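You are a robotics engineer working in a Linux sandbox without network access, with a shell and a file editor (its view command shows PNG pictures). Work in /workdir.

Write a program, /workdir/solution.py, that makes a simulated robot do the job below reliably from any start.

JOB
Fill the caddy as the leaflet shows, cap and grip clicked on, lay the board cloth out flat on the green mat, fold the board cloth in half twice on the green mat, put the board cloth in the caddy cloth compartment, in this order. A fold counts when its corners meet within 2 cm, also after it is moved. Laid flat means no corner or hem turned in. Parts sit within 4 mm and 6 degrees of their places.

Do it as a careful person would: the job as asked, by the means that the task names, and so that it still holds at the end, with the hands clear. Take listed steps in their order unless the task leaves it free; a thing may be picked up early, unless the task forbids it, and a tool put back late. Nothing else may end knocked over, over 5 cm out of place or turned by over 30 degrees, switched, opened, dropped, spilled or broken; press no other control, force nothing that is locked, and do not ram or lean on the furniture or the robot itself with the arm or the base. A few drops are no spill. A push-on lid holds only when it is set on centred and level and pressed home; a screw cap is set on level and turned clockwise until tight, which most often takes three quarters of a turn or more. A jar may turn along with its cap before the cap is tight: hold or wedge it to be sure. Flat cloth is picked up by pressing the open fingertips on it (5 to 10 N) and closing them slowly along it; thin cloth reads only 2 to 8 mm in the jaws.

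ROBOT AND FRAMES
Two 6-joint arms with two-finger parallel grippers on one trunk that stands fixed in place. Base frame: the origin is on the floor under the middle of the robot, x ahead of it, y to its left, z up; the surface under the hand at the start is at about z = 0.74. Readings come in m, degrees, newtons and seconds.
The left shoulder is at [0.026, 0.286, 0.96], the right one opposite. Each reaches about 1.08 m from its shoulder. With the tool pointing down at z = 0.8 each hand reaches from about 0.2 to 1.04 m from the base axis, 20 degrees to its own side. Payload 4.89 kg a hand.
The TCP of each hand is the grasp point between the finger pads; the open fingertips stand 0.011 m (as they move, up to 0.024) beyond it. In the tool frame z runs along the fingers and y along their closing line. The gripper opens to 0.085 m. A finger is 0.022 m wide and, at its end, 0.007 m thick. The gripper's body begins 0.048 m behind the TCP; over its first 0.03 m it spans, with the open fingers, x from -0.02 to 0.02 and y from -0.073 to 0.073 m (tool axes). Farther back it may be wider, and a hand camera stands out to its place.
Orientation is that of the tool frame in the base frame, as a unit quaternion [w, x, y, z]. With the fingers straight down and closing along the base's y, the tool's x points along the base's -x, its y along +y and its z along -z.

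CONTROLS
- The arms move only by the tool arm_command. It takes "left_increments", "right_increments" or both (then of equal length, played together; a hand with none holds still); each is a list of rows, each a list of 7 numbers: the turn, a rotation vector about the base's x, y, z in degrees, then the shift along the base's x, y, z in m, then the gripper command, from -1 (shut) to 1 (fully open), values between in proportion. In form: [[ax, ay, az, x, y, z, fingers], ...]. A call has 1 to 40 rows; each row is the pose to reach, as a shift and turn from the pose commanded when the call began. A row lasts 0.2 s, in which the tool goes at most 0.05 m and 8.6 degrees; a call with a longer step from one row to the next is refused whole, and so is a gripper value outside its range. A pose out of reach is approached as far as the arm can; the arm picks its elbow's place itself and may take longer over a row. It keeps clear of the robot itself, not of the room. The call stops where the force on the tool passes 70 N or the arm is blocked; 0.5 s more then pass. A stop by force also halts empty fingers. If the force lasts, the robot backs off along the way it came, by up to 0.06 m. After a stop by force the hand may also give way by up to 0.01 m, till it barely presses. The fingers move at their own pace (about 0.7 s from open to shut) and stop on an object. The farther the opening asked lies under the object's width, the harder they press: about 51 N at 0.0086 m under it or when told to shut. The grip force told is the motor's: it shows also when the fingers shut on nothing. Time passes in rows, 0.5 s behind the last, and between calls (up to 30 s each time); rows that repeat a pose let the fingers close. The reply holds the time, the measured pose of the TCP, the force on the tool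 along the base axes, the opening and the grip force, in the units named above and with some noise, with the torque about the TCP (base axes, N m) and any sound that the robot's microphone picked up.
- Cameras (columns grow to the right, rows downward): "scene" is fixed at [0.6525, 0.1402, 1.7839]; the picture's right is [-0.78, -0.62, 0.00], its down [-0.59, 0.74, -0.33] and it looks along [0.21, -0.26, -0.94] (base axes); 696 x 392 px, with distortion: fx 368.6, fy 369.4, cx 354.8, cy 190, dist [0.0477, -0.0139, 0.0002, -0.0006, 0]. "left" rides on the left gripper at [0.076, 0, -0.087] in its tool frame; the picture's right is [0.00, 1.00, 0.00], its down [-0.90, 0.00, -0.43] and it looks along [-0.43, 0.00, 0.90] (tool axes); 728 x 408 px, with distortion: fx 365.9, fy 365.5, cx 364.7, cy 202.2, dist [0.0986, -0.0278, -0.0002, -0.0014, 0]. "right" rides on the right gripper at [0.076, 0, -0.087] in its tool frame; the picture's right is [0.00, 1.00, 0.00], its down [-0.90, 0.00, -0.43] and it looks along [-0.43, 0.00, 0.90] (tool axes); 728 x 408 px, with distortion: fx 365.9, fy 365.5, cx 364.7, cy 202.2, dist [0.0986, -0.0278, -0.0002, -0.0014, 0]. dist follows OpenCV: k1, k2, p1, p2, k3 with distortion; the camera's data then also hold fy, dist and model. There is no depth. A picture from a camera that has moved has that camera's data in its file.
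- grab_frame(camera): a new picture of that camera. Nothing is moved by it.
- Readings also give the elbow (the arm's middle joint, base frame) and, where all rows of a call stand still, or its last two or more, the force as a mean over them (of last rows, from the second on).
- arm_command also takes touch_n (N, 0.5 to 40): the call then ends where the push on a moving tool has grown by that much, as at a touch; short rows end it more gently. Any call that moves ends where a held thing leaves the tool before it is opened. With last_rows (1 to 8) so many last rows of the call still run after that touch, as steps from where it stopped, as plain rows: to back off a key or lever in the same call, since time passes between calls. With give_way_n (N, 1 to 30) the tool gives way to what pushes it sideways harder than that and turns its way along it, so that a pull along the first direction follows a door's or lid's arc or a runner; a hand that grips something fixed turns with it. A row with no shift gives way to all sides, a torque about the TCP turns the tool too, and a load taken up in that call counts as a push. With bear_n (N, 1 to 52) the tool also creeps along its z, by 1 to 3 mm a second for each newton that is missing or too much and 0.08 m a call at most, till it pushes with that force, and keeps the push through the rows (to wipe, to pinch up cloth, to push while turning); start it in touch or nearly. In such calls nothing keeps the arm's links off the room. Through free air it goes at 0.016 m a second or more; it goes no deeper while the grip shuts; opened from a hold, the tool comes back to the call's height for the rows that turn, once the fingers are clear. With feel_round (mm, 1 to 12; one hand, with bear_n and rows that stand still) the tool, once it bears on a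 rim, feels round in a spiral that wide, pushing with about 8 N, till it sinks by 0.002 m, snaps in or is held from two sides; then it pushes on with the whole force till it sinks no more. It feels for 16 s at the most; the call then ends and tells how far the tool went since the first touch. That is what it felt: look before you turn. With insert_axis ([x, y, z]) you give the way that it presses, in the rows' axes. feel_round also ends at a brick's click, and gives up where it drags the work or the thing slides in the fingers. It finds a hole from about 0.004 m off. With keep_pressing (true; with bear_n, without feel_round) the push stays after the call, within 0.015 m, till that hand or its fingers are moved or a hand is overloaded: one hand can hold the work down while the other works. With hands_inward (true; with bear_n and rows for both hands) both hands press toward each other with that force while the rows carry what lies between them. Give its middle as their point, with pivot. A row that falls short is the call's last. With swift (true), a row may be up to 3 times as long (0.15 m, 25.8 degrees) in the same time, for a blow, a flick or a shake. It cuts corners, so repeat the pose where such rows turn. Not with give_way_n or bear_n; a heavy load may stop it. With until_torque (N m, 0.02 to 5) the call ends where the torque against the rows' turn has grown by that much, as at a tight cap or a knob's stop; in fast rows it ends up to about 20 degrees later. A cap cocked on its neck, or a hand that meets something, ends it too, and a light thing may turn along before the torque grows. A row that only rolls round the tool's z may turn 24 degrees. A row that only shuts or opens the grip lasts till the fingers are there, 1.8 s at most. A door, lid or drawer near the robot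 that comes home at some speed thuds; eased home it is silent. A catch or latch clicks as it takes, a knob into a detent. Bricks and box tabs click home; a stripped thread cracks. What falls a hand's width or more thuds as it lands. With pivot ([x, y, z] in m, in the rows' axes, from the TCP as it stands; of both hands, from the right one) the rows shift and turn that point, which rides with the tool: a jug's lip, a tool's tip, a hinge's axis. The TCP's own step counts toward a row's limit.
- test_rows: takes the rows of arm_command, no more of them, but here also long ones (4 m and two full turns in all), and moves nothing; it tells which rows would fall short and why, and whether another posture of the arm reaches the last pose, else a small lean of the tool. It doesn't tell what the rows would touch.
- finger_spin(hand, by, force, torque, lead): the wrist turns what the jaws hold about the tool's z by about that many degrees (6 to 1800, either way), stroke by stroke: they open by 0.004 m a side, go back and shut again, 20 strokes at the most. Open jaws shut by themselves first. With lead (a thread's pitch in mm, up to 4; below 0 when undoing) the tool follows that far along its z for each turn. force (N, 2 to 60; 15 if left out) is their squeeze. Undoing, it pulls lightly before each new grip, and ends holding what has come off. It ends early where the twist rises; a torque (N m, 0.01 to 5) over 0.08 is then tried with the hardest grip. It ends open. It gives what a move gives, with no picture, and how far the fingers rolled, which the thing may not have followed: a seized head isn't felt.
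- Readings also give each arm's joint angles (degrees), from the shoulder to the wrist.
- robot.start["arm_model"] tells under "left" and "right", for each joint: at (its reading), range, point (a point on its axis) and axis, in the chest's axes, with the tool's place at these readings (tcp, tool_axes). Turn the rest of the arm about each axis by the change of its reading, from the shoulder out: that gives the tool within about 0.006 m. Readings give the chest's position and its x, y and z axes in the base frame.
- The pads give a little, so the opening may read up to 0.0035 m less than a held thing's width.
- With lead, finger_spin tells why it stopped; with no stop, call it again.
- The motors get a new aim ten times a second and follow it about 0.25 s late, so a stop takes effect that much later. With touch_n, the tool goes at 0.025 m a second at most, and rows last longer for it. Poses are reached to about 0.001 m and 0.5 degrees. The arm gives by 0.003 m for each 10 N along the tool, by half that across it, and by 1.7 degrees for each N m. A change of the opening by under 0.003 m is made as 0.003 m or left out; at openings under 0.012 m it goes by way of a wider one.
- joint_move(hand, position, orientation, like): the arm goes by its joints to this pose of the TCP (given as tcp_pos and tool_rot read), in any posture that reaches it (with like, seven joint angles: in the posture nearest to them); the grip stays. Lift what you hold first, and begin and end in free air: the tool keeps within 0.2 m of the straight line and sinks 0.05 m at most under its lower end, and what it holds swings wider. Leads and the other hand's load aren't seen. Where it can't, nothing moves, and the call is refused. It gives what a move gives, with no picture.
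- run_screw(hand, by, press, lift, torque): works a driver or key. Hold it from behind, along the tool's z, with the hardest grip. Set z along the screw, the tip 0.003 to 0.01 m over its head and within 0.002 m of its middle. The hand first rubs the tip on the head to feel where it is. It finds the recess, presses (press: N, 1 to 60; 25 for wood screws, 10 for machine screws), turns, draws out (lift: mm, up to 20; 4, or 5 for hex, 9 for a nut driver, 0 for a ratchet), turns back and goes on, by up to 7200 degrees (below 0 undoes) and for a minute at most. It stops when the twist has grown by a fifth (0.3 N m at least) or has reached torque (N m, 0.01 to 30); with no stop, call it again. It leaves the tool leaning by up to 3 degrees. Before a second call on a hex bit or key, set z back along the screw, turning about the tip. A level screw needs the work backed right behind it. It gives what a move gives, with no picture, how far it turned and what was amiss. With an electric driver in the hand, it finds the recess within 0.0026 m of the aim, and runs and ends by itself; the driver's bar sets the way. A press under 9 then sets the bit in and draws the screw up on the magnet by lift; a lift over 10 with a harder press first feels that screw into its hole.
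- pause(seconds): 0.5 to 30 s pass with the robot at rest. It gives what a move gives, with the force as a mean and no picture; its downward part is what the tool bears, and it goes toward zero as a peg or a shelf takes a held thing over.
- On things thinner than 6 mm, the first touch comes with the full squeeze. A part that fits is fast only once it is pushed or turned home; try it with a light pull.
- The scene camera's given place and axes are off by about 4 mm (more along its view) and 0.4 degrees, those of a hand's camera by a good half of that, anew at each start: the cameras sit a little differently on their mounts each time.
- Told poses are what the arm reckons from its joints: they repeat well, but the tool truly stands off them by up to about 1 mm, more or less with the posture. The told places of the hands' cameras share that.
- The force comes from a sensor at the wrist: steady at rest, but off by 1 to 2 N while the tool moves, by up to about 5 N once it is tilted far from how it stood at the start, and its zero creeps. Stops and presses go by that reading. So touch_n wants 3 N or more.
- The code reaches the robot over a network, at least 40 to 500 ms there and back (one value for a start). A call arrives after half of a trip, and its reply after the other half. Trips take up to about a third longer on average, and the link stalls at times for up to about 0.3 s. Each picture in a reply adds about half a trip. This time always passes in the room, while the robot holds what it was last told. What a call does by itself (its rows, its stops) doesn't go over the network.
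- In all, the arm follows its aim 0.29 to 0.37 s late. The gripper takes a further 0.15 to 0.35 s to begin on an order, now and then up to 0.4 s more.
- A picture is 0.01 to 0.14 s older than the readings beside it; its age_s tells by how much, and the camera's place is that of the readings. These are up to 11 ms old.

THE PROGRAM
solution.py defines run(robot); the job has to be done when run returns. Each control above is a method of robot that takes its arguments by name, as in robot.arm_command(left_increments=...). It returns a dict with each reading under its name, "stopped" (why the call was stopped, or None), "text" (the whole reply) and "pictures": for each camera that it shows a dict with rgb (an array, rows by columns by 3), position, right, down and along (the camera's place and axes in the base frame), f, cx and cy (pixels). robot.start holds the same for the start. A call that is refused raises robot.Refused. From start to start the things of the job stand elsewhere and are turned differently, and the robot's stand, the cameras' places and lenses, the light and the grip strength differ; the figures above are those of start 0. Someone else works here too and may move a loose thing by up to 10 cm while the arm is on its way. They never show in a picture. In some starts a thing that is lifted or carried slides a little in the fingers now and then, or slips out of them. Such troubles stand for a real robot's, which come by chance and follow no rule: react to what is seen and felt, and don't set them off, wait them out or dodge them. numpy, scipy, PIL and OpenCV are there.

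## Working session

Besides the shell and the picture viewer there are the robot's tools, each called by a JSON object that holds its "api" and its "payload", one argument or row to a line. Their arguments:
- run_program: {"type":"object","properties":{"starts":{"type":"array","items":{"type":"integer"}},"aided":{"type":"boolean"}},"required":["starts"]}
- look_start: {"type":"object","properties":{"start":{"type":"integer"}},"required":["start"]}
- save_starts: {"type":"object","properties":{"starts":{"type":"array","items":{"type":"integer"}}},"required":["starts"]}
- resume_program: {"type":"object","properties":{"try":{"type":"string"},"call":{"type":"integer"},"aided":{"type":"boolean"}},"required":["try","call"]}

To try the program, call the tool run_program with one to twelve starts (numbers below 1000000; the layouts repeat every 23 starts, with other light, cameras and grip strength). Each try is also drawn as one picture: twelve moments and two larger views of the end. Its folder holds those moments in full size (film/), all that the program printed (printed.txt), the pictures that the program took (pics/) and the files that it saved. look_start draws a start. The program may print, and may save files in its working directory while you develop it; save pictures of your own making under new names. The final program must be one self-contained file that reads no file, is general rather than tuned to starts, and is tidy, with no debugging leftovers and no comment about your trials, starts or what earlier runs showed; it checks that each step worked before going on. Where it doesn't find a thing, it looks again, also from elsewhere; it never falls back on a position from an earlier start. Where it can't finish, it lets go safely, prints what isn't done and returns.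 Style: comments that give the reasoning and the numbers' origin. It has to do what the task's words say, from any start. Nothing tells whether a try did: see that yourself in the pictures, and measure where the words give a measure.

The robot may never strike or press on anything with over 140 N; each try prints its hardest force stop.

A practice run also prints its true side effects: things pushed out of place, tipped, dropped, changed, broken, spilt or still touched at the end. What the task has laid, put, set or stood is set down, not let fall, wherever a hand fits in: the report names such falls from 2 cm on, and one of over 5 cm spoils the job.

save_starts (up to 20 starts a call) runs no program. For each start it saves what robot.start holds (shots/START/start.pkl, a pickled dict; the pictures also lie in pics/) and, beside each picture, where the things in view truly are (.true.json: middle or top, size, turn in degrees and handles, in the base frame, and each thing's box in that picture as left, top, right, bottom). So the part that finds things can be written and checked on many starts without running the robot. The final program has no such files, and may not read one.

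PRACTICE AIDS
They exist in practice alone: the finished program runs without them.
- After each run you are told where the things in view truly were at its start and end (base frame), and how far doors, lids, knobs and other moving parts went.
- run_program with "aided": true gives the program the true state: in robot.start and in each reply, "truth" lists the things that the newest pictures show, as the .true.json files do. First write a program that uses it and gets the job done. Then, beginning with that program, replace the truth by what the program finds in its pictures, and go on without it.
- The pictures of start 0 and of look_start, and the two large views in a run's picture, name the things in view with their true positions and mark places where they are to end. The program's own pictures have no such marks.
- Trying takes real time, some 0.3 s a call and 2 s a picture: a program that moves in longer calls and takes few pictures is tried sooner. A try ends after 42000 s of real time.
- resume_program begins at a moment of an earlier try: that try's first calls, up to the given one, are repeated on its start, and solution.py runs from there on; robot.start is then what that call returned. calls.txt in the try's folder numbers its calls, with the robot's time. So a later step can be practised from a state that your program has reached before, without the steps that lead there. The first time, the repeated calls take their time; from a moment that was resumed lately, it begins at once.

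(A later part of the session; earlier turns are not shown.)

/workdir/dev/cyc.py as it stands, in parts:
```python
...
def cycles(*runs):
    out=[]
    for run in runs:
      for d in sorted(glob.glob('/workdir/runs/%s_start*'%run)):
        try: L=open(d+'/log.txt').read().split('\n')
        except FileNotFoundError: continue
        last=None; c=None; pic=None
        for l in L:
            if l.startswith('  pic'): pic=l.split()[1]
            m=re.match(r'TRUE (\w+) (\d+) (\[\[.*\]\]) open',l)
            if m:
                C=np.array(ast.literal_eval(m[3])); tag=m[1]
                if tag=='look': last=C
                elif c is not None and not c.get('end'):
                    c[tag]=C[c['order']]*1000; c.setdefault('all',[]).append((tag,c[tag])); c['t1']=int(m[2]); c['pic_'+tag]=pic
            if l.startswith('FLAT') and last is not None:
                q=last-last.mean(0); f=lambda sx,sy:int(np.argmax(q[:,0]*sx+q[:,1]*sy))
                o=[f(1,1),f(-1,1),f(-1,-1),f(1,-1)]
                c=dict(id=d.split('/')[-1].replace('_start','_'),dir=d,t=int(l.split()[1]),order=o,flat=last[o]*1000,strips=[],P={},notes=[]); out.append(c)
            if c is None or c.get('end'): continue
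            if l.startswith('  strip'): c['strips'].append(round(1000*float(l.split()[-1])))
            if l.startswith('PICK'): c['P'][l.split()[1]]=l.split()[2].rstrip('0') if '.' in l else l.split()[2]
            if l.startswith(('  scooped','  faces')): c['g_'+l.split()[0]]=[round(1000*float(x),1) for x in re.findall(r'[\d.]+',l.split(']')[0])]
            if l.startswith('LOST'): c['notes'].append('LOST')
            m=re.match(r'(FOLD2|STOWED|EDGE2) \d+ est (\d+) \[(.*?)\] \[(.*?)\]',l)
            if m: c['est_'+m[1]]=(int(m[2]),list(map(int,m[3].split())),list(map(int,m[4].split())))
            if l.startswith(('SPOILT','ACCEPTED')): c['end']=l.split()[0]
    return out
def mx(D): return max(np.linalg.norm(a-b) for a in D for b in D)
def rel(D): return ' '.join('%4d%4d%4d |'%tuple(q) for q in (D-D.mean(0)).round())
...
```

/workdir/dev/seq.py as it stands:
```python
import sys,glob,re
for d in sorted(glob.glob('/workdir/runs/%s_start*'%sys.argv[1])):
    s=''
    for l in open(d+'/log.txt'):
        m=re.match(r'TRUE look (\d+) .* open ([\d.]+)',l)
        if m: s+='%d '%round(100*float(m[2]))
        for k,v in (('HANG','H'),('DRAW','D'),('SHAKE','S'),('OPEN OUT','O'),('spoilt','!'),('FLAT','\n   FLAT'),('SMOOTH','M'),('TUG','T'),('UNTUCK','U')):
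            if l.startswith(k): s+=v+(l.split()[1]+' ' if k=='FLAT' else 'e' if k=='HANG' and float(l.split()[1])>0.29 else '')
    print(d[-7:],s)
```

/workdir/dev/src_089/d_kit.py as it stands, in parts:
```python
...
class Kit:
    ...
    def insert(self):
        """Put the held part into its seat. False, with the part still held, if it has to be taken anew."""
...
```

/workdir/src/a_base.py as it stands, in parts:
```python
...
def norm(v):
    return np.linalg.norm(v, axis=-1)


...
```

{"api": "run_program", "payload": {
  "starts": [90,91,94,95,97,98,99,100,101,102,104,105],
  "aided": true
}}

```text
start 90: the program ran to its end; ended at 1937 s after 801 calls; force stops 0; side effects: none; picture: runs/091_start90/film.png
truly, at the start (base frame, m): kit caddy middle [0.804, -0.158, 0.759], turned -97.0 degrees; kit pen middle [0.945, -0.478, 0.812], turned -90.0 degrees; kit pen middle [0.945, -0.386, 0.812], turned -90.0 degrees; kit pen middle [0.945, -0.524, 0.812], turned -90.0 degrees; kit pen middle [0.945, -0.432, 0.812], turned -90.0 degrees; cleaner bottle middle [1.039, -0.176, 0.798], turned 113.0 degrees; eraser pad middle [0.782, -0.405, 0.751], turned 174.0 degrees; spray cap middle [0.745, -0.338, 0.755], turned -43.0 degrees; eraser grip middle [0.836, -0.644, 0.751], turned -23.0 degrees; board cloth middle [0.867, 0.278, 0.762], its own corners [[0.743, 0.261, 0.743], [0.884, 0.273, 0.741], [0.904, 0.383, 0.741], [0.884, 0.178, 0.749]], 21% lying open; green mat top [0.835, 0.058, 0.742], turned -90.0 degrees; caddy cloth compartment top [0.753, -0.151, 0.746], turned -97.0 degrees
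truly, at the end (base frame, m): kit caddy middle [0.754, -0.3, 0.758], turned -90.0 degrees; kit pen middle [0.887, -0.217, 0.812], turned -41.0 degrees; kit pen middle [0.887, -0.253, 0.812], turned 42.0 degrees; kit pen middle [0.888, -0.289, 0.812], turned -4.0 degrees; kit pen middle [0.888, -0.325, 0.812], turned -2.0 degrees; cleaner bottle middle [0.858, -0.373, 0.803], turned 116.0 degrees; eraser pad middle [0.835, -0.265, 0.782], turned -90.0 degrees; spray cap middle [0.858, -0.373, 0.851], turned -29.0 degrees; eraser grip middle [0.835, -0.265, 0.797], turned 90.0 degrees; board cloth middle [0.721, 0.07, 0.748], its own corners [[0.656, 0.206, 0.766], [0.671, 0.189, 0.757], [0.873, 0.023, 0.743], [0.68, -0.084, 0.755]], 54% lying open; green mat top [0.835, 0.058, 0.742], turned -90.0 degrees; caddy cloth compartment top [0.702, -0.3, 0.744], turned -90.0 degrees
DONE filling the caddy 326
Not done: spreading, folding and stowing the cloth, because time cap.

start 91: the program ran to its end; ended at 1943 s after 857 calls; force stops 0; side effects: none; picture: runs/091_start91/film.png
truly, at the start (base frame, m): kit caddy middle [0.828, -0.1, 0.76], turned -70.0 degrees; kit pen middle [0.945, -0.428, 0.812], turned -90.0 degrees; kit pen middle [0.945, -0.336, 0.812], turned -90.0 degrees; kit pen middle [0.945, -0.474, 0.812], turned -90.0 degrees; kit pen middle [0.945, -0.382, 0.812], turned -90.0 degrees; cleaner bottle middle [0.842, -0.543, 0.798], turned -91.0 degrees; eraser pad middle [0.645, -0.319, 0.751], turned 151.0 degrees; spray cap middle [0.68, -0.435, 0.755], turned 51.0 degrees; eraser grip middle [0.831, -0.327, 0.751], turned -60.0 degrees; board cloth middle [0.815, 0.403, 0.761], its own corners [[0.741, 0.312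, 0.744], [0.815, 0.401, 0.741], [0.82, 0.545, 0.741], [0.841, 0.337, 0.757]], 20% lying open; green mat top [0.835, 0.108, 0.742], turned -90.0 degrees; caddy cloth compartment top [0.779, -0.118, 0.745], turned -70.0 degrees
truly, at the end (base frame, m): kit caddy middle [0.755, -0.294, 0.758], turned -90.0 degrees; kit pen middle [0.889, -0.211, 0.812], turned -66.0 degrees; kit pen middle [0.888, -0.247, 0.812], turned 42.0 degrees; kit pen middle [0.889, -0.283, 0.812], turned 4.0 degrees; kit pen middle [0.889, -0.319, 0.812], turned -3.0 degrees; cleaner bottle middle [0.86, -0.367, 0.803], turned -78.0 degrees; eraser pad middle [0.838, -0.261, 0.782], turned 90.0 degrees; spray cap middle [0.86, -0.367, 0.851], turned 57.0 degrees; eraser grip middle [0.838, -0.261, 0.797], turned -90.0 degrees; board cloth middle [0.752, 0.078, 0.748], its own corners [[0.843, -0.04, 0.743], [0.644, 0.043, 0.741], [0.642, 0.235, 0.747], [0.914, 0.169, 0.76]], 74% lying open; green mat top [0.835, 0.108, 0.742], turned -90.0 degrees; caddy cloth compartment top [0.703, -0.295, 0.744], turned -90.0 degrees
DONE filling the caddy 304
Not done: spreading, folding and stowing the cloth, because time cap.

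start 94: the program ran to its end; ended at 1933 s after 761 calls; force stops 0; side effects: none; picture: runs/091_start94/film.png
truly, at the start (base frame, m): kit caddy middle [0.76, -0.118, 0.759], turned -177.0 degrees; kit pen middle [0.945, -0.428, 0.812], turned -90.0 degrees; kit pen middle [0.945, -0.336, 0.812], turned -90.0 degrees; kit pen middle [0.945, -0.474, 0.812], turned -90.0 degrees; kit pen middle [0.945, -0.382, 0.812], turned -90.0 degrees; cleaner bottle middle [0.968, -0.253, 0.798], turned -42.0 degrees; eraser pad middle [0.825, -0.399, 0.751], turned -119.0 degrees; spray cap middle [1.024, -0.455, 0.755], turned 141.0 degrees; eraser grip middle [0.737, -0.581, 0.751], turned 166.0 degrees; board cloth middle [0.87, 0.356, 0.76], its own corners [[0.759, 0.319, 0.741], [0.872, 0.333, 0.741], [0.947, 0.454, 0.741], [0.874, 0.292, 0.742]], 23% lying open; green mat top [0.835, 0.108, 0.742], turned -90.0 degrees; caddy cloth compartment top [0.758, -0.066, 0.746], turned -177.0 degrees
truly, at the end (base frame, m): kit caddy middle [0.754, -0.289, 0.758], turned -90.0 degrees; kit pen middle [0.888, -0.208, 0.812], turned 12.0 degrees; kit pen middle [0.888, -0.244, 0.812], turned 42.0 degrees; kit pen middle [0.888, -0.28, 0.812], turned 15.0 degrees; kit pen middle [0.888, -0.316, 0.812], turned 9.0 degrees; cleaner bottle middle [0.857, -0.362, 0.803], turned 57.0 degrees; eraser pad middle [0.835, -0.254, 0.782], turned -90.0 degrees; spray cap middle [0.857, -0.362, 0.851], turned -115.0 degrees; eraser grip middle [0.835, -0.254, 0.797], turned -90.0 degrees; board cloth middle [0.807, 0.103, 0.743], its own corners [[0.953, 0.252, 0.748], [0.957, -0.041, 0.743], [0.661, -0.047, 0.745], [0.657, 0.247, 0.744]], 100% lying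 open; green mat top [0.835, 0.108, 0.742], turned -90.0 degrees; caddy cloth compartment top [0.702, -0.289, 0.744], turned -90.0 degrees
  felt bottle 7 [-0.0037  0.0006  0.0021] [-1.76 -1.24  4.93] 0.0389
DONE filling the caddy 305
Not done: spreading, folding and stowing the cloth, because time cap.

start 95: the program ran to its end; ended at 1954 s after 819 calls; force stops 0; side effects: none; picture: runs/091_start95/film.png
truly, at the start (base frame, m): kit caddy middle [0.765, -0.004, 0.76], turned -161.0 degrees; kit pen middle [0.945, -0.328, 0.812], turned -90.0 degrees; kit pen middle [0.945, -0.236, 0.812], turned -90.0 degrees; kit pen middle [0.945, -0.374, 0.812], turned -90.0 degrees; kit pen middle [0.945, -0.282, 0.812], turned -90.0 degrees; cleaner bottle middle [0.837, -0.258, 0.798], turned -160.0 degrees; eraser pad middle [0.697, -0.271, 0.751], turned -45.0 degrees; spray cap middle [1.033, -0.386, 0.755], turned -31.0 degrees; eraser grip middle [0.875, -0.49, 0.751], turned -152.0 degrees; board cloth middle [0.877, 0.426, 0.759], its own corners [[0.771, 0.399, 0.741], [0.873, 0.407, 0.741], [0.978, 0.521, 0.741], [0.863, 0.364, 0.743]], 26% lying open; green mat top [0.835, 0.208, 0.742], turned -90.0 degrees; caddy cloth compartment top [0.748, 0.046, 0.746], turned -161.0 degrees
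truly, at the end (base frame, m): kit caddy middle [0.754, -0.194, 0.758], turned -89.0 degrees; kit pen middle [0.888, -0.111, 0.812], turned -3.0 degrees; kit pen middle [0.888, -0.147, 0.812], turned 44.0 degrees; kit pen middle [0.888, -0.183, 0.812], turned 1.0 degrees; kit pen middle [0.888, -0.219, 0.812], turned -6.0 degrees; cleaner bottle middle [0.858, -0.267, 0.803], turned -78.0 degrees; eraser pad middle [0.835, -0.159, 0.782], turned 90.0 degrees; spray cap middle [0.858, -0.267, 0.851], turned 60.0 degrees; eraser grip middle [0.835, -0.159, 0.797], turned -90.0 degrees; board cloth middle [0.776, 0.143, 0.755], its own corners [[0.78, 0.218, 0.743], [0.867, 0.242, 0.743], [0.763, 0.254, 0.743], [0.646, 0.018, 0.741]], 37% lying open; green mat top [0.835, 0.208, 0.742], turned -90.0 degrees; caddy cloth compartment top [0.702, -0.195, 0.744], turned -89.0 degrees
DONE filling the caddy 275
Not done: spreading, folding and stowing the cloth, because time cap.

start 97: the program ran to its end; ended at 1906 s after 715 calls; force stops 0; side effects: none; picture: runs/091_start97/film.png
truly, at the start (base frame, m): kit caddy middle [0.852, -0.216, 0.759], turned 103.0 degrees; kit pen middle [0.945, -0.528, 0.812], turned -90.0 degrees; kit pen middle [0.945, -0.436, 0.812], turned -90.0 degrees; kit pen middle [0.945, -0.574, 0.812], turned -90.0 degrees; kit pen middle [0.945, -0.482, 0.812], turned -90.0 degrees; cleaner bottle middle [0.652, -0.519, 0.798], turned 86.0 degrees; eraser pad middle [0.814, -0.468, 0.751], turned 1.0 degrees; spray cap middle [0.998, -0.539, 0.755], turned -129.0 degrees; eraser grip middle [0.866, -0.66, 0.751], turned -68.0 degrees; board cloth middle [0.836, 0.192, 0.763], its own corners [[0.731,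 0.125, 0.745], [0.826, 0.184, 0.741], [0.894, 0.309, 0.743], [0.846, 0.125, 0.743]], 22% lying open; green mat top [0.835, 0.008, 0.742], turned -90.0 degrees; caddy cloth compartment top [0.903, -0.204, 0.746], turned 103.0 degrees
truly, at the end (base frame, m): kit caddy middle [0.753, -0.3, 0.758], turned -90.0 degrees; kit pen middle [0.888, -0.219, 0.812], turned 93.0 degrees; kit pen middle [0.888, -0.255, 0.812], turned 66.0 degrees; kit pen middle [0.887, -0.291, 0.812], turned 33.0 degrees; kit pen middle [0.887, -0.327, 0.812], turned 29.0 degrees; cleaner bottle middle [0.856, -0.375, 0.803], turned -74.0 degrees; eraser pad middle [0.834, -0.266, 0.782], turned -90.0 degrees; spray cap middle [0.856, -0.375, 0.851], turned 62.0 degrees; eraser grip middle [0.834, -0.266, 0.797], turned 90.0 degrees; board cloth middle [0.686, 0.056, 0.748], its own corners [[0.645, 0.259, 0.747], [0.798, 0.08, 0.745], [0.635, -0.147, 0.754], [0.808, 0.078, 0.743]], 40% lying open; green mat top [0.835, 0.008, 0.742], turned -90.0 degrees; caddy cloth compartment top [0.701, -0.3, 0.744], turned -90.0 degrees
boxed in cap
DONE filling the caddy 342
Not done: spreading, folding and stowing the cloth, because time cap.

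start 98: the program ran to its end; ended at 1929 s after 818 calls; force stops 0; side effects: none; picture: runs/091_start98/film.png
truly, at the start (base frame, m): kit caddy middle [0.814, -0.053, 0.76], turned -120.0 degrees; kit pen middle [0.945, -0.428, 0.812], turned -90.0 degrees; kit pen middle [0.945, -0.336, 0.812], turned -90.0 degrees; kit pen middle [0.945, -0.474, 0.812], turned -90.0 degrees; kit pen middle [0.945, -0.382, 0.812], turned -90.0 degrees; cleaner bottle middle [1.032, -0.283, 0.798], turned 111.0 degrees; eraser pad middle [1.009, -0.597, 0.751], turned -135.0 degrees; spray cap middle [0.739, -0.352, 0.755], turned 40.0 degrees; eraser grip middle [0.786, -0.541, 0.751], turned -32.0 degrees; board cloth middle [0.824, 0.338, 0.76], its own corners [[0.771, 0.249, 0.744], [0.809, 0.329, 0.741], [0.829, 0.483, 0.741], [0.876, 0.272, 0.745]], 20% lying open; green mat top [0.835, 0.108, 0.742], turned -90.0 degrees; caddy cloth compartment top [0.769, -0.026, 0.746], turned -120.0 degrees
truly, at the end (base frame, m): kit caddy middle [0.756, -0.298, 0.758], turned -90.0 degrees; kit pen middle [0.89, -0.215, 0.812], turned -12.0 degrees; kit pen middle [0.89, -0.252, 0.812], turned 53.0 degrees; kit pen middle [0.89, -0.288, 0.812], turned 0.0 degrees; kit pen middle [0.89, -0.324, 0.812], turned -4.0 degrees; cleaner bottle middle [0.861, -0.372, 0.803], turned 143.0 degrees; eraser pad middle [0.837, -0.265, 0.782], turned -90.0 degrees; spray cap middle [0.861, -0.372, 0.851], turned 84.0 degrees; eraser grip middle [0.837, -0.265, 0.797], turned 90.0 degrees; board cloth middle [0.662, 0.111, 0.732], its own corners [[0.568, -0.034, 0.669], [0.585, 0.25, 0.67], [0.797, 0.258, 0.751], [0.797, -0.032, 0.743]], 78% lying open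; green mat top [0.835, 0.108, 0.742], turned -90.0 degrees; caddy cloth compartment top [0.704, -0.298, 0.744], turned -90.0 degrees
MOVED pad False
SLIPPED black pen 239.6000 [ 0.9448 -0.4271  0.972 ]
   found black pen [ 0.9455 -0.4277  0.745 ] 1.0000
DONE filling the caddy 360
Not done: spreading, folding and stowing the cloth, because time cap.

start 99: the program ran to its end; ended at 1906 s after 798 calls; force stops 0; side effects: none; picture: runs/091_start99/film.png
truly, at the start (base frame, m): kit caddy middle [0.852, -0.168, 0.758], turned 89.0 degrees; kit pen middle [0.945, -0.428, 0.812], turned -90.0 degrees; kit pen middle [0.945, -0.336, 0.812], turned -90.0 degrees; kit pen middle [0.945, -0.474, 0.812], turned -90.0 degrees; kit pen middle [0.945, -0.382, 0.812], turned -90.0 degrees; cleaner bottle middle [0.76, -0.556, 0.798], turned 147.0 degrees; eraser pad middle [0.667, -0.383, 0.751], turned -44.0 degrees; spray cap middle [0.872, -0.501, 0.755], turned 79.0 degrees; eraser grip middle [0.817, -0.414, 0.751], turned -89.0 degrees; board cloth middle [0.788, 0.344, 0.759], its own corners [[0.676, 0.307, 0.741], [0.779, 0.323, 0.741], [0.885, 0.449, 0.741], [0.791, 0.267, 0.744]], 26% lying open; green mat top [0.835, 0.108, 0.742], turned -90.0 degrees; caddy cloth compartment top [0.904, -0.169, 0.744], turned 89.0 degrees
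truly, at the end (base frame, m): kit caddy middle [0.754, -0.292, 0.758], turned -90.0 degrees; kit pen middle [0.888, -0.21, 0.812], turned 105.0 degrees; kit pen middle [0.888, -0.246, 0.812], turned 63.0 degrees; kit pen middle [0.889, -0.282, 0.812], turned 21.0 degrees; kit pen middle [0.888, -0.318, 0.812], turned 16.0 degrees; cleaner bottle middle [0.859, -0.365, 0.803], turned 5.0 degrees; eraser pad middle [0.835, -0.257, 0.782], turned 90.0 degrees; spray cap middle [0.859, -0.365, 0.851], turned -68.0 degrees; eraser grip middle [0.835, -0.257, 0.797], turned 90.0 degrees; board cloth middle [0.772, 0.142, 0.759], its own corners [[0.856, 0.307, 0.747], [0.767, 0.158, 0.743], [0.656, 0.024, 0.743], [0.771, 0.17, 0.743]], 28% lying open; green mat top [0.835, 0.108, 0.742], turned -90.0 degrees; caddy cloth compartment top [0.702, -0.292, 0.744], turned -90.0 degrees
DONE filling the caddy 269
Not done: spreading, folding and stowing the cloth, because time cap.

start 100: the program ran to its end; ended at 1914 s after 748 calls; force stops 0; side effects: none; picture: runs/091_start100/film.png
truly, at the start (base frame, m): kit caddy middle [0.857, -0.108, 0.76], turned -107.0 degrees; kit pen middle [0.945, -0.478, 0.812], turned -90.0 degrees; kit pen middle [0.945, -0.386, 0.812], turned -90.0 degrees; kit pen middle [0.945, -0.524, 0.812], turned -90.0 degrees; kit pen middle [0.945, -0.432, 0.812], turned -90.0 degrees; cleaner bottle middle [1.132, -0.404, 0.798], turned -61.0 degrees; eraser pad middle [0.755, -0.52, 0.751], turned 29.0 degrees; spray cap middle [1.059, -0.447, 0.755], turned 28.0 degrees; eraser grip middle [0.825, -0.339, 0.751], turned -177.0 degrees; board cloth middle [0.848, 0.242, 0.762], its own corners [[0.76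, 0.172, 0.743], [0.847, 0.232, 0.742], [0.898, 0.363, 0.741], [0.854, 0.18, 0.743]], 25% lying open; green mat top [0.835, 0.058, 0.742], turned -90.0 degrees; caddy cloth compartment top [0.807, -0.093, 0.746], turned -107.0 degrees
truly, at the end (base frame, m): kit caddy middle [0.754, -0.299, 0.758], turned -90.0 degrees; kit pen middle [0.888, -0.217, 0.812], turned -31.0 degrees; kit pen middle [0.889, -0.253, 0.812], turned 38.0 degrees; kit pen middle [0.888, -0.289, 0.812], turned -3.0 degrees; kit pen middle [0.888, -0.326, 0.812], turned -4.0 degrees; cleaner bottle middle [0.859, -0.374, 0.803], turned -31.0 degrees; eraser pad middle [0.835, -0.267, 0.782], turned 90.0 degrees; spray cap middle [0.859, -0.374, 0.851], turned 55.0 degrees; eraser grip middle [0.835, -0.267, 0.797], turned -90.0 degrees; board cloth middle [0.809, 0.062, 0.745], its own corners [[0.958, -0.084, 0.743], [0.665, -0.08, 0.743], [0.665, 0.211, 0.747], [0.959, 0.206, 0.743]], 97% lying open; green mat top [0.835, 0.058, 0.742], turned -90.0 degrees; caddy cloth compartment top [0.702, -0.299, 0.744], turned -90.0 degrees
NOT IN PLACE bottle
   found bottle [ 0.8535 -0.2317  0.7466] 1.0000
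DONE filling the caddy 369
Not done: spreading, folding and stowing the cloth, because time cap.

start 101: the program ran to its end; ended at 1910 s after 753 calls; force stops 0; side effects: none; picture: runs/091_start101/film.png
truly, at the start (base frame, m): kit caddy middle [0.881, -0.304, 0.758], turned -89.0 degrees; kit pen middle [0.945, -0.528, 0.812], turned -90.0 degrees; kit pen middle [0.945, -0.436, 0.812], turned -90.0 degrees; kit pen middle [0.945, -0.574, 0.812], turned -90.0 degrees; kit pen middle [0.945, -0.482, 0.812], turned -90.0 degrees; cleaner bottle middle [0.956, -0.623, 0.798], turned 35.0 degrees; eraser pad middle [0.653, -0.49, 0.751], turned -156.0 degrees; spray cap middle [1.027, -0.49, 0.755], turned 69.0 degrees; eraser grip middle [0.789, -0.506, 0.751], turned -138.0 degrees; board cloth middle [0.882, 0.263, 0.758], its own corners [[0.772, 0.229, 0.742], [0.879, 0.228, 0.741], [0.927, 0.386, 0.745], [0.921, 0.161, 0.743]], 30% lying open; green mat top [0.835, 0.008, 0.742], turned -90.0 degrees; caddy cloth compartment top [0.829, -0.305, 0.744], turned -89.0 degrees
truly, at the end (base frame, m): kit caddy middle [0.755, -0.301, 0.758], turned -90.0 degrees; kit pen middle [0.889, -0.219, 0.812], turned -52.0 degrees; kit pen middle [0.889, -0.254, 0.812], turned 42.0 degrees; kit pen middle [0.889, -0.291, 0.812], turned 5.0 degrees; kit pen middle [0.889, -0.326, 0.812], turned 0.0 degrees; cleaner bottle middle [0.86, -0.375, 0.803], turned -30.0 degrees; eraser pad middle [0.838, -0.267, 0.782], turned -90.0 degrees; spray cap middle [0.86, -0.375, 0.851], turned 71.0 degrees; eraser grip middle [0.838, -0.267, 0.797], turned -90.0 degrees; board cloth middle [0.782, 0.15, 0.754], its own corners [[0.744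, 0.167, 0.745], [0.679, 0.025, 0.743], [0.805, 0.201, 0.743], [0.894, 0.285, 0.747]], 41% lying open; green mat top [0.835, 0.008, 0.742], turned -90.0 degrees; caddy cloth compartment top [0.703, -0.301, 0.744], turned -90.0 degrees
MOVED green pen False
  felt green pen 7 [-0.0013 -0.0047  0.0056] [ 0.94 -0.61  6.37] 0.0157
DONE filling the caddy 363
Not done: spreading, folding and stowing the cloth, because time cap.

start 102: the program ran to its end; ended at 1927 s after 796 calls; force stops 0; side effects: none; picture: runs/091_start102/film.png
truly, at the start (base frame, m): kit caddy middle [0.822, -0.1, 0.76], turned -106.0 degrees; kit pen middle [0.945, -0.428, 0.812], turned -90.0 degrees; kit pen middle [0.945, -0.336, 0.812], turned -90.0 degrees; kit pen middle [0.945, -0.474, 0.812], turned -90.0 degrees; kit pen middle [0.945, -0.382, 0.812], turned -90.0 degrees; cleaner bottle middle [1.066, -0.397, 0.798], turned -2.0 degrees; eraser pad middle [0.779, -0.343, 0.751], turned 131.0 degrees; spray cap middle [0.922, -0.547, 0.755], turned 94.0 degrees; eraser grip middle [0.724, -0.5, 0.751], turned -1.0 degrees; board cloth middle [0.864, 0.332, 0.757], its own corners [[0.749, 0.325, 0.741], [0.843, 0.33, 0.741], [0.994, 0.404, 0.741], [0.862, 0.266, 0.743]], 27% lying open; green mat top [0.835, 0.108, 0.742], turned -90.0 degrees; caddy cloth compartment top [0.772, -0.085, 0.746], turned -106.0 degrees
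truly, at the end (base frame, m): kit caddy middle [0.756, -0.293, 0.758], turned -90.0 degrees; kit pen middle [0.889, -0.211, 0.812], turned -50.0 degrees; kit pen middle [0.89, -0.248, 0.812], turned 40.0 degrees; kit pen middle [0.89, -0.283, 0.812], turned -3.0 degrees; kit pen middle [0.889, -0.319, 0.812], turned -9.0 degrees; cleaner bottle middle [0.86, -0.366, 0.803], turned 29.0 degrees; eraser pad middle [0.838, -0.258, 0.782], turned 90.0 degrees; spray cap middle [0.86, -0.366, 0.851], turned 130.0 degrees; eraser grip middle [0.838, -0.258, 0.797], turned 90.0 degrees; board cloth middle [0.686, -0.308, 0.757], its own corners [[0.729, -0.201, 0.745], [0.754, -0.324, 0.747], [0.758, -0.323, 0.745], [0.709, -0.241, 0.758]], 28% lying open; green mat top [0.835, 0.108, 0.742], turned -90.0 degrees; caddy cloth compartment top [0.704, -0.293, 0.744], turned -90.0 degrees
NOT IN PLACE bottle
   found bottle [ 0.8621 -0.2401  0.74  ] 1.0000
DONE filling the caddy 309
Not done: spreading, folding and stowing the cloth, because time cap.

start 104: the program ran to its end; ended at 1940 s after 833 calls; force stops 0; side effects: none; picture: runs/091_start104/film.png
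truly, at the start (base frame, m): kit caddy middle [0.853, -0.157, 0.76], turned 156.0 degrees; kit pen middle [0.945, -0.478, 0.812], turned -90.0 degrees; kit pen middle [0.945, -0.386, 0.812], turned -90.0 degrees; kit pen middle [0.945, -0.524, 0.812], turned -90.0 degrees; kit pen middle [0.945, -0.432, 0.812], turned -90.0 degrees; cleaner bottle middle [1.102, -0.404, 0.798], turned 13.0 degrees; eraser pad middle [0.718, -0.5, 0.751], turned -18.0 degrees; spray cap middle [0.838, -0.606, 0.755], turned 59.0 degrees; eraser grip middle [0.686, -0.398, 0.751], turned -14.0 degrees; board cloth middle [0.832, 0.259, 0.759], its own corners [[0.74, 0.218, 0.743], [0.835, 0.244, 0.741], [0.939, 0.362, 0.741], [0.846, 0.171, 0.755]], 21% lying open; green mat top [0.835, 0.058, 0.742], turned -90.0 degrees; caddy cloth compartment top [0.874, -0.11, 0.746], turned 156.0 degrees
truly, at the end (base frame, m): kit caddy middle [0.753, -0.3, 0.758], turned -91.0 degrees; kit pen middle [0.888, -0.22, 0.812], turned 34.0 degrees; kit pen middle [0.888, -0.256, 0.812], turned 41.0 degrees; kit pen middle [0.887, -0.292, 0.812], turned 27.0 degrees; kit pen middle [0.887, -0.328, 0.812], turned 19.0 degrees; cleaner bottle middle [0.855, -0.375, 0.803], turned 141.0 degrees; eraser pad middle [0.836, -0.267, 0.782], turned 89.0 degrees; spray cap middle [0.855, -0.375, 0.851], turned -159.0 degrees; eraser grip middle [0.836, -0.267, 0.797], turned 89.0 degrees; board cloth middle [0.718, 0.067, 0.746], its own corners [[0.766, 0.239, 0.743], [0.766, 0.194, 0.747], [0.75, -0.096, 0.743], [0.834, -0.043, 0.752]], 57% lying open; green mat top [0.835, 0.058, 0.742], turned -90.0 degrees; caddy cloth compartment top [0.701, -0.3, 0.744], turned -91.0 degrees
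NOT IN PLACE bottle
   found bottle [ 0.7425 -0.2226  0.746 ] 1.0000
DONE filling the caddy 271
Not done: spreading, folding and stowing the cloth, because time cap.

start 105: the program ran to its end; ended at 1914 s after 787 calls; force stops 0; side effects: none; picture: runs/091_start105/film.png
truly, at the start (base frame, m): kit caddy middle [0.765, -0.077, 0.76], turned -157.0 degrees; kit pen middle [0.945, -0.428, 0.812], turned -90.0 degrees; kit pen middle [0.945, -0.336, 0.812], turned -90.0 degrees; kit pen middle [0.945, -0.474, 0.812], turned -90.0 degrees; kit pen middle [0.945, -0.382, 0.812], turned -90.0 degrees; cleaner bottle middle [0.974, -0.558, 0.798], turned 176.0 degrees; eraser pad middle [0.7, -0.323, 0.751], turned -18.0 degrees; spray cap middle [0.797, -0.525, 0.755], turned -133.0 degrees; eraser grip middle [0.837, -0.413, 0.751], turned 146.0 degrees; board cloth middle [0.836, 0.305, 0.762], its own corners [[0.749, 0.251, 0.743], [0.848, 0.287, 0.741], [0.877, 0.395, 0.743], [0.868, 0.23, 0.743]], 19% lying open; green mat top [0.835, 0.108, 0.742], turned -90.0 degrees; caddy cloth compartment top [0.744, -0.029, 0.746], turned -157.0 degrees
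truly, at the end (base frame, m): kit caddy middle [0.753, -0.293, 0.758], turned -89.0 degrees; kit pen middle [0.886, -0.209, 0.812], turned -6.0 degrees; kit pen middle [0.887, -0.245, 0.812], turned 37.0 degrees; kit pen middle [0.887, -0.28, 0.812], turned 5.0 degrees; kit pen middle [0.888, -0.317, 0.812], turned -7.0 degrees; cleaner bottle middle [0.858, -0.365, 0.803], turned -88.0 degrees; eraser pad middle [0.835, -0.257, 0.782], turned 91.0 degrees; spray cap middle [0.858, -0.365, 0.851], turned -39.0 degrees; eraser grip middle [0.835, -0.257, 0.797], turned -89.0 degrees; board cloth middle [0.689, -0.293, 0.749], its own corners [[0.754, -0.222, 0.745], [0.754, -0.223, 0.748], [0.763, -0.22, 0.75], [0.744, -0.219, 0.758]], 26% lying open; green mat top [0.835, 0.108, 0.742], turned -90.0 degrees; caddy cloth compartment top [0.701, -0.293, 0.744], turned -89.0 degrees
DONE filling the caddy 278
Not done: spreading, folding and stowing the cloth, because time cap.
```

```bash
cd /workdir; python3 dev/seq.py 091; cat > dev/cy2.py <<'E'
import sys; sys.path.insert(0,'/workdir/dev')
from cyc import *
for c in cycles(*sys.argv[1:]):
    f=c.get('fold1'); P=c['P']
    print(c['id'][4:],c['t'],'f1',None if f is None else round(max(np.linalg.norm(f[0]-f[1]),np.linalg.norm(f[2]-f[3]))),c['strips'],P.get('lean'),P.get('crease'),c.get('ridge'),*c['notes'],c.get('end','')[:3])
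    for k,D in c.get('all',[]):
        if k in ('FOLD2','scooped','STOWED') or k.startswith('lay'):
            print('     %-8s'%k,rel(D),round(mx(D)),c.get('est_'+k,''),(P.get('inside'),P.get('tilt'),c.get('g_scooped')) if k=='scooped' else '')
E
sed -i "s/            if l.startswith('LOST')/            if l.startswith(('  ridge','  regrip')): c.setdefault('ridge',[]).append(round(1000*float(l.split()[1]),1))\n&/" dev/cyc.py; python3 dev/cy2.py 091
```

```text
tart100 25 !29 S44 H53 H77 77 D100 
   FLAT631 52 27 26 26 S24 S19 S20 S31 S27 S38 H44 H47 H36 S31 S33 He!34 34 S27 S30 S34 S35 He44 H63 H78 78 D97 H78 78 H78 78 D97 
tart101 30 O72 H74 74 H78 78 D100 
   FLAT578 50 50 H81 81 D98 
   FLAT703 51 24 26 26 26 S18 S19 S28 S40 H47 H75 H77 77 D98 H79 79 D99 
   FLAT1402 49 49 H80 80 D100 
   FLAT1524 50 25 27 27 27 27 S23 S22 S!23 23 S41 
tart102 27 O61 H!28 S42 H45 H41 H52 H75 75 H76 76 D100 H77 77 H76 76 D100 
   FLAT944 50 26 27 27 S25 S28 S27 S27 S37 H52 H77 77 D98 H78 78 H78 78 H76 76 D100 
   FLAT1709 50 26 28 28 
tart104 21 O63 H81 H!81 H78 78 D100 
   FLAT555 51 24 S41 H56 H43 43 H52 H63 63 H77 77 H78 78 D99 
   FLAT1095 50 25 27 27 27 S29 S23 S36 S35 S39 H!39 H!33 S39 H58 H77 77 H77 77 D100 
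   FLAT1845 50 50 H57 
tart105 19 O56 H77 D99 H77 77 D100 
   FLAT516 51 27 26 26 26 S22 S19 S30 S34 S53 H61 H73 73 D99 
   FLAT1078 51 27 27 S32 S31 S22 S30 S38 H72 H75 75 D100 H78 78 H79 79 D99 
   FLAT1685 51 26 26 26 
start90 21 O42 H66 H82 82 D100 
   FLAT539 51 27 27 27 S28 S33 S45 H56 H77 77 H75 75 D99 
   FLAT1078 52 25 26 26 S23 S24 S33 S37 H62 H80 80 H78 78 D100 
   FLAT1651 50 50 H78 78 H80 80 D100 
   FLAT1831 50 50 H54 
start91 20 O20 S45 H50 H77 77 D97 H78 78 D100 
   FLAT629 52 28 28 S37 H47 H50 H48 H46 H41 41 H54 H67 H78 78 D100 
   FLAT1277 50 47 H76 76 D100 
   FLAT1437 51 27 27 S26 S33 S29 S39 H53 H57 H!38 H74 
start94 23 O50 H69 H75 75 H78 78 D100 
   FLAT576 51 51 H82 82 D99 
   FLAT701 51 27 26 26 S26 S39 H52 H74 74 H77 77 D100 
   FLAT1202 51 26 27 27 S21 S32 S32 S39 H!37 H!32 S36 S43 H65 H76 76 D100 
start95 26 O63 H72 H77 77 D100 
   FLAT485 51 27 27 S32 S27 S40 H51 H49 H77 77 D100 
   FLAT926 51 27 26 26 S54 H50 H55 H52 H58 H69 H77 77 D95 95 H76 76 D96 96 H76 76 D98 H76 76 D97 97 H76 76 D99 S37 
start97 22 O62 H!29 S31 S36 He47 47 47 H78 78 H77 77 D100 
   FLAT817 52 45 H60 H77 77 D100 
   FLAT1102 52 27 26 26 26 S29 S31 S37 He44 44 44 H42 He40 40 He35 35 35 He39 39 39 He40 40 40 
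start98 20 O61 H72 H75 H77 77 H76 76 D99 
   FLAT690 50 26 28 28 S22 S34 S45 H46 H48 H41 H35 S42 H!44 H44 H45 H41 H41 H35 S36 S45 H!44 H54 H68 H74 74 H78 78 
start99 26 O69 H74 74 D100 
   FLAT449 50 27 27 27 27 S33 S36 S35 S55 H64 H74 74 D99 
   FLAT982 51 27 28 28 28 S24 S34 S30 S30 He48 H67 H73 73 D98 H76 76 H78 78 D100 
   FLAT1666 49 21 S20 S30 S28 Traceback (most recent call last):
  File "/workdir/dev/cy2.py", line 3, in <module>
    for c in cycles(*sys.argv[1:]):
             ~~~~~~^^^^^^^^^^^^^^^
  File "/workdir/dev/cyc.py", line 26, in cycles
    if l.startswith(('  ridge','  regrip')): c.setdefault('ridge',[]).append(round(1000*float(l.split()[1]),1))
                                             ^^^^^^^^^^^^^^^^^^^^^^^^^^^^^^^
AttributeError: 'numpy.ndarray' object has no attribute 'append'
```

```bash
cd /workdir; sed -i "s/c.setdefault('ridge',/c.setdefault('g_ridge',/" dev/cyc.py; sed -i "s/c.get('ridge')/c.get('g_ridge')/" dev/cy2.py; python3 dev/cy2.py 091
```

```text
100 631 f1 9 [0, 4] 40 0.016 [2.4, 3.6] ACC
     FOLD2      -6  -2  -4 |    4   0  -3 |    4   2   0 |    0   0   7 | 13 (9, [-7, 3, 4], [152, 149]) 
     scooped    -6  -3  -4 |    4  -1  -3 |    4   1   0 |   -1   2   6 | 12  ('0.026', '10', [6.4, 4.4])
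     layB      -25   3  -2 |   11  -3  -3 |   10   0  -1 |    4   1   7 | 37  
     layT      -16  -2  -3 |    6   0  -3 |    7   0  -1 |    2   2   6 | 23  
     STOWED    -16  -2  -3 |    6   0  -3 |    8   0  -1 |    2   2   6 | 23 (9, [-7, 3, 4], [152, 151]) 
101 578 f1 26 [] None None None SPO
101 703 f1 7 [0, 4] 8 0.0135 [0.0, 1.9] SPO
     FOLD2      -2  -6  -1 |    0   6  -1 |   -4   2   1 |    6  -2   1 | 13 (11, [6, -9, 0], [151, 153]) 
     scooped    -5  -6  -2 |    3   5  -2 |   -1   1   0 |    2   1   2 | 14  ('0.026', '10', [3.2, 4.3])
     layT      -11 -10   0 |   17   0   0 |   -1   1   1 |   -4  10   0 | 30  
     layB      -23  -6  -1 |   20   1  -1 |    2  -1   1 |    1   7   0 | 44  
     STOWED    -22  -6  -1 |   20   1  -1 |    2  -1   1 |    1   7   0 | 43 (20, [-18, 7, 1], [151, 151]) 
101 1402 f1 9 [] None None None SPO
101 1524 f1 4 [5] 8 0.021 [0.0, 3.2] SPO
     FOLD2     -21  -9  -1 |    9  -3   1 |   11   3   0 |    2   8   0 | 34 (11, [-9, 8, 1], [158, 144]) 
     scooped   -24  -8  -3 |    9  -2   1 |   12   1   1 |    2   8   0 | 37  ('0.032', '4', [3.5, 2.7])
     layB      -26  10  -2 |   11   6   0 |   14 -14  -2 |    0  -2   2 | 46  
     layT      -26   9  -2 |   10   6   1 |   17 -16  -3 |   -2   1   4 | 50  
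     STOWED    -24   9  -2 |   10   6   1 |   16 -16  -3 |   -2   0   3 | 48 (14, [-12, -3, 6], [168, 160]) 
102 944 f1 33 [0, 8] 40 0.021 [5.6, 3.6] SPO
     FOLD2       0   3 -10 |   -6 -20  -8 |    6  12   4 |    0   5  13 | 36 (16, [-7, -1, 14], [156, 150]) 
     scooped    -1   2  -8 |   -7 -22  -6 |    8  12   2 |   -1   9  11 | 38  ('0.026', '10', [6.9, 5.0])
     layT       -4   7  -8 |  -12 -19  -7 |   15   5   1 |    1   7  13 | 37  
     layB        0   8  -8 |   -8 -22  -6 |   12   6   0 |   -4   8  14 | 36  
     STOWED     -1   8  -8 |   -8 -22  -6 |   11   6   0 |   -3   8  14 | 36 (25, [-14, 8, 19], [158, 152]) 
102 1709 f1 12 [0, 5] 8 0.0135 [2.0, 3.6] SPO
     FOLD2     -31 -28  -1 |   16   7  -1 |   17   7   3 |   -1  15   0 | 60 (19, [-17, 9, 1], [159, 144]) 
     scooped   -32 -30  -2 |   18   4  -2 |   20   4   3 |   -6  22   0 | 62  ('0.026', '10', [2.3, 2.6])
     layB      -48  22  -2 |   47 -48  -4 |    6 -28  10 |   -4  54  -4 | 118  
     layT      -28  31   8 |   20 -50  -4 |   17 -52  -2 |   -8  71  -4 | 126  
     STOWED    -28  31   9 |   20 -51  -4 |   16 -52  -2 |   -8  71  -4 | 126  
104 555 f1 8 [0, 0, 0, 0, 4] 40 0.0135 [1.5, 3.7] LOST SPO
104 1095 f1 11 [0, 6] 40 0.021 [2.5, 3.7] SPO
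     FOLD2      -6   0  -2 |    2  -2  -2 |    4  -1   0 |    0   2   4 | 10 (7, [-5, 4, 2], [153, 149]) 
     scooped    -7  -3  -2 |    4  -3  -2 |    6  -1   0 |   -3   8   4 | 14  ('0.032', '10', [6.5, 3.7])
     layB       -7  -1   0 |    4  -3   0 |    9  -5   0 |   -7  10   2 | 22  
     layT      -10  -1   0 |    6  -3   0 |   11  -6   0 |   -6  11   1 | 24  
     STOWED    -10  -1   0 |    6  -3   0 |   11  -6   0 |   -6  11   1 | 24 (24, [-16, 19, 1], [159, 159]) 
104 1845 f1 22 [] None None None SPO
105 516 f1 8 [0, 8] 8 0.0135 [2.4, 3.2] SPO
     FOLD2     -26 -72   0 |   15  13   0 |   13  22   0 |   -3  36   2 | 110 (22, [-16, 15, 1], [162, 149]) 
     scooped   -29 -74  -1 |   16  14  -1 |   15  23  -1 |   -3  37   2 | 114  ('0.032', '10', [5.6, 3.2])
     layB      -44 -59  -1 |   22  12  -1 |   27  11   0 |   -5  35   1 | 102  
     layT      -32 -61   0 |   17  14  -1 |   22  13   1 |   -7  35   1 | 99  
     STOWED    -33 -60   0 |   17  14  -1 |   21  12   1 |   -6  34   1 | 99 (36, [-27, 24, 2], [175, 150]) 
105 1078 f1 7 [0, 0, 4] 8 0.016 [1.6, 3.2] SPO
     FOLD2      -5   2  -2 |    9  -4  -2 |   10  -1   2 |  -15   3   2 | 25 (28, [-27, 7, 2], [158, 149]) 
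105 1685 f1 6 [0, 7] 40 0.0135 [2.4, 4.0] SPO
     FOLD2      -3   0  -6 |    4  -4  -2 |    6   2   0 |   -8   0   6 | 15 (16, [-16, -2, 3], [156, 151]) 
     scooped    -6   1  -4 |    4  -4  -2 |    7   2   0 |   -4   0   6 | 14  ('0.032', '10', [8.4, 3.6])
     layT        0  -2  -6 |    2  -3  -2 |    9   1   0 |  -12   4   8 | 23  
     layB        0  -1  -5 |    0  -2  -2 |   10   1   0 |  -10   3   7 | 21  
     STOWED      0  -1  -5 |    0  -2  -2 |    9   1   0 |  -10   2   8 | 21 (22, [-21, 4, 6], [154, 152]) 
90 539 f1 4 [2, 4] 8 0.021 [2.1, 3.5] SPO
     FOLD2      -7   2  -4 |    2   2  -1 |    5  -2   1 |   -1  -2   4 | 14 (13, [-3, 4, 12], [153, 151]) 
     scooped    -6   2  -3 |    2   1  -1 |    6  -2   0 |   -2  -1   3 | 14  ('0.032', '10', [4.6, 4.9])
     layT       -6  -4  -3 |    0   2  -1 |   10  -1   1 |   -4   2   3 | 16  
     layB       -8   1  -3 |    2   1  -1 |   10  -3   2 |   -4   0   3 | 18  
     STOWED     -8   1  -3 |    2   1  -1 |    9  -3   2 |   -4   0   3 | 18 (15, [-12, 8, 5], [160, 154]) 
90 1078 f1 4 [0, 4] 8 0.016 [1.8, 2.8] SPO
     FOLD2      -8  -1  -5 |    0   6  -2 |    8  -6   3 |    0   1   5 | 19 (7, [4, 2, 5], [157, 154]) 
     scooped    -9  -2  -8 |    2   8   2 |    9  -8   2 |   -3   3   6 | 21  ('0.032', '10', [3.8, 2.1])
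     layT       -1   0  -3 |    0   8  -1 |    9 -12   2 |   -9   2   3 | 23  
     layB       -7   4  -2 |   -2   8   0 |   13 -14   0 |   -5   2   2 | 27  
     STOWED     -6   4  -1 |   -2   9   0 |   13 -13  -1 |   -5   1   1 | 27 (24, [-17, 16, 5], [160, 155]) 
90 1651 f1 28 [] None None None SPO
90 1831 f1 21 [] None None None SPO
91 629 f1 7 [0, 0, 0, 5] 8 0.021 [1.5, 4.6] SPO
     FOLD2       0  -5  -2 |    6  -3   0 |    8   4   0 |  -15   4   2 | 23 (24, [-24, 2, 2], [156, 156]) 
91 1277 f1 84 [0, 0, 0, 26] None None None SPO
91 1437 f1 8 [0, 0, 6] 8 0.0135 [1.9, 4.2] SPO
     FOLD2      -6  -7  -1 |    8  -9  -1 |   10   8   2 |  -14   8  -1 | 28 (25, [-24, 4, 2], [157, 155]) 
94 576 f1 18 [] None None None SPO
94 701 f1 4 [0, 5] 40 0.021 [2.8, 3.9] SPO
     FOLD2      -4   4  -6 |    2   3  -6 |    4  -6   5 |   -2  -1   6 | 17 (10, [-5, -6, 6], [153, 155]) 
     scooped    -8   7  -5 |    2   4  -5 |    6  -8   4 |   -1  -2   5 | 22  ('0.032', '10', [9.7, 3.7])
     layB       -4   6  -4 |    2   4  -4 |    8 -12   8 |   -6   0   1 | 25  
     layT       -4   8  -4 |    2   6  -4 |    8 -14   7 |   -8   1   1 | 27  
     STOWED     -3   8  -4 |    2   5  -4 |    8 -14   7 |   -8   2   2 | 27 (27, [12, -22, 9], [162, 156]) 
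94 1202 f1 7 [0, 0, 6] 40 0.016 [2.3, 3.7] SPO
     FOLD2      -6   0  -2 |    2  -2  -2 |    4   2   0 |   -2   2   4 | 10 (8, [-8, 2, 2], [153, 151]) 
     scooped    -6   0  -2 |    4  -2  -2 |    6   0  -1 |   -2   2   4 | 12  ('0.032', '4', [9.2, 6.9])
     layB      -12  11  -2 |    7   5  -2 |   12 -11  -2 |   -6  -4   4 | 33  
     layT       -8  10  -2 |    6   8  -1 |   10 -14  -1 |   -8  -5   3 | 30  
     STOWED     -8  10  -2 |    7   8  -1 |   10 -14  -1 |   -8  -5   3 | 30  
95 485 f1 3 [0, 7] 8 0.016 [1.8, 2.8] SPO
     FOLD2      -6  -1  -2 |   10  -4  -2 |   10   3   1 |  -12   2   3 | 23 (23, [-23, 2, 1], [156, 151]) 
95 926 f1 5 [0, 5] 40 0.0135 [2.4, 3.8] ACC
     FOLD2      -6  -1  -2 |    4  -5  -2 |    5   6  -1 |   -2   1   4 | 13 (9, [-8, 2, 2], [153, 153]) 
     scooped    -9  -1  -2 |    4  -5  -2 |    5   5  -1 |    0   0   4 | 15  ('0.032', '10', [6.6, 5.9])
     layB       -8   2  -2 |    4   1  -3 |    5   1  -1 |   -2  -3   5 | 13  
     layT       -9   0  -2 |    4   0  -2 |    7   0  -1 |   -1  -2   5 | 16  
     STOWED     -9   0  -2 |    4   0  -2 |    7   0  -1 |   -1  -2   5 | 16 (10, [-9, 2, 3], [157, 152]) 
97 817 f1 13 [0, 0, 0, 3, 0, 8] 8 None [0.0, 0.8] SPO
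97 1102 f1 10 [0, 7] 8 0.016 [2.0, 3.2] SPO
     FOLD2     -24  -1  -4 |   11  -1  -4 |   11   0  -2 |    2   3  10 | 35 (15, [-12, 5, 6], [157, 149]) 
     scooped   -24  -1  -4 |   12  -1  -4 |   12   0  -3 |    0   3  10 | 36  ('0.032', '10', [3.2, 5.6])
     layB      -21   0  -4 |   10   0  -4 |   12  -4  -3 |   -2   2  10 | 33  
     layT      -19   0  -4 |    8   2  -4 |   14  -4  -4 |   -3   4  12 | 33  
     STOWED    -19   0  -4 |    8   2  -4 |   14  -4  -4 |   -3   3  13 | 33 (24, [-18, 10, 13], [166, 152]) 
98 690 f1 5 [0, 6] 8 0.0135 [1.6, 6.4] SPO
     FOLD2     -10   4  -2 |    6  -2  -2 |    4   0   0 |    1  -2   3 | 17 (10, [9, -4, 1], [155, 149]) 
     scooped   -14   5  -1 |    6  -3  -1 |    6  -1   0 |    2  -1   3 | 22  ('0.026', '10', [5.1, 3.2])
     layT      -10   6  -2 |    5  -4  -2 |    5  -3   0 |    1   2   3 | 18  
     layB      -24  21   0 |   10 -12   0 |   16 -19   0 |   -4   9   0 | 57  
     STOWED    -24  21   0 |   10 -12   0 |   16 -19   0 |   -4   9   0 | 57  
99 449 f1 6 [0, 0, 6] 40 0.0135 [3.2, 5.5] SPO
     FOLD2      -8   0  -2 |    4   2  -2 |    4  -2  -1 |    0  -2   6 | 12 (9, [-7, -2, 5], [155, 146]) 
     scooped   -11   2  -2 |    5   2  -2 |    8  -5  -2 |   -3   0   5 | 20  ('0.032', '10', [4.3, 3.2])
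     layT      -14   6  -1 |    3   8  -1 |   14 -12  -1 |   -3  -2   4 | 33  
     layB      -23  10  -2 |   13   2  -2 |   14 -10   0 |   -3  -2   4 | 42  
     STOWED    -23   9  -2 |   13   2  -2 |   14 -10   0 |   -5  -1   4 | 42 (18, [-18, -1, 3], [170, 157]) 
99 982 f1 4 [0, 5] 40 0.016 [2.3, 3.5] SPO
     FOLD2      -7   0  -2 |    3   0  -2 |    4   2   0 |   -1  -2   5 | 12 (8, [-6, 3, 4], [156, 147]) 
     scooped    -9  -1  -2 |    5  -2  -2 |    7   3  -1 |   -2   1   6 | 17  ('0.032', '10', [9.6, 5.2])
     layB       -5  -3  -2 |    5  -4  -1 |   10  -2   0 |   -9   8   4 | 22  
     layT       -6  -2  -1 |    5  -4  -2 |   10  -2  -1 |  -10   8   4 | 23  
     STOWED     -6  -2  -2 |    5  -4  -2 |   10  -2  -1 |  -10   8   4 | 23 (24, [-19, 14, 4], [163, 158]) 
99 1666 f1 7 [0, 8] 40 0.016 [5.2, 3.5] LOST SPO
```

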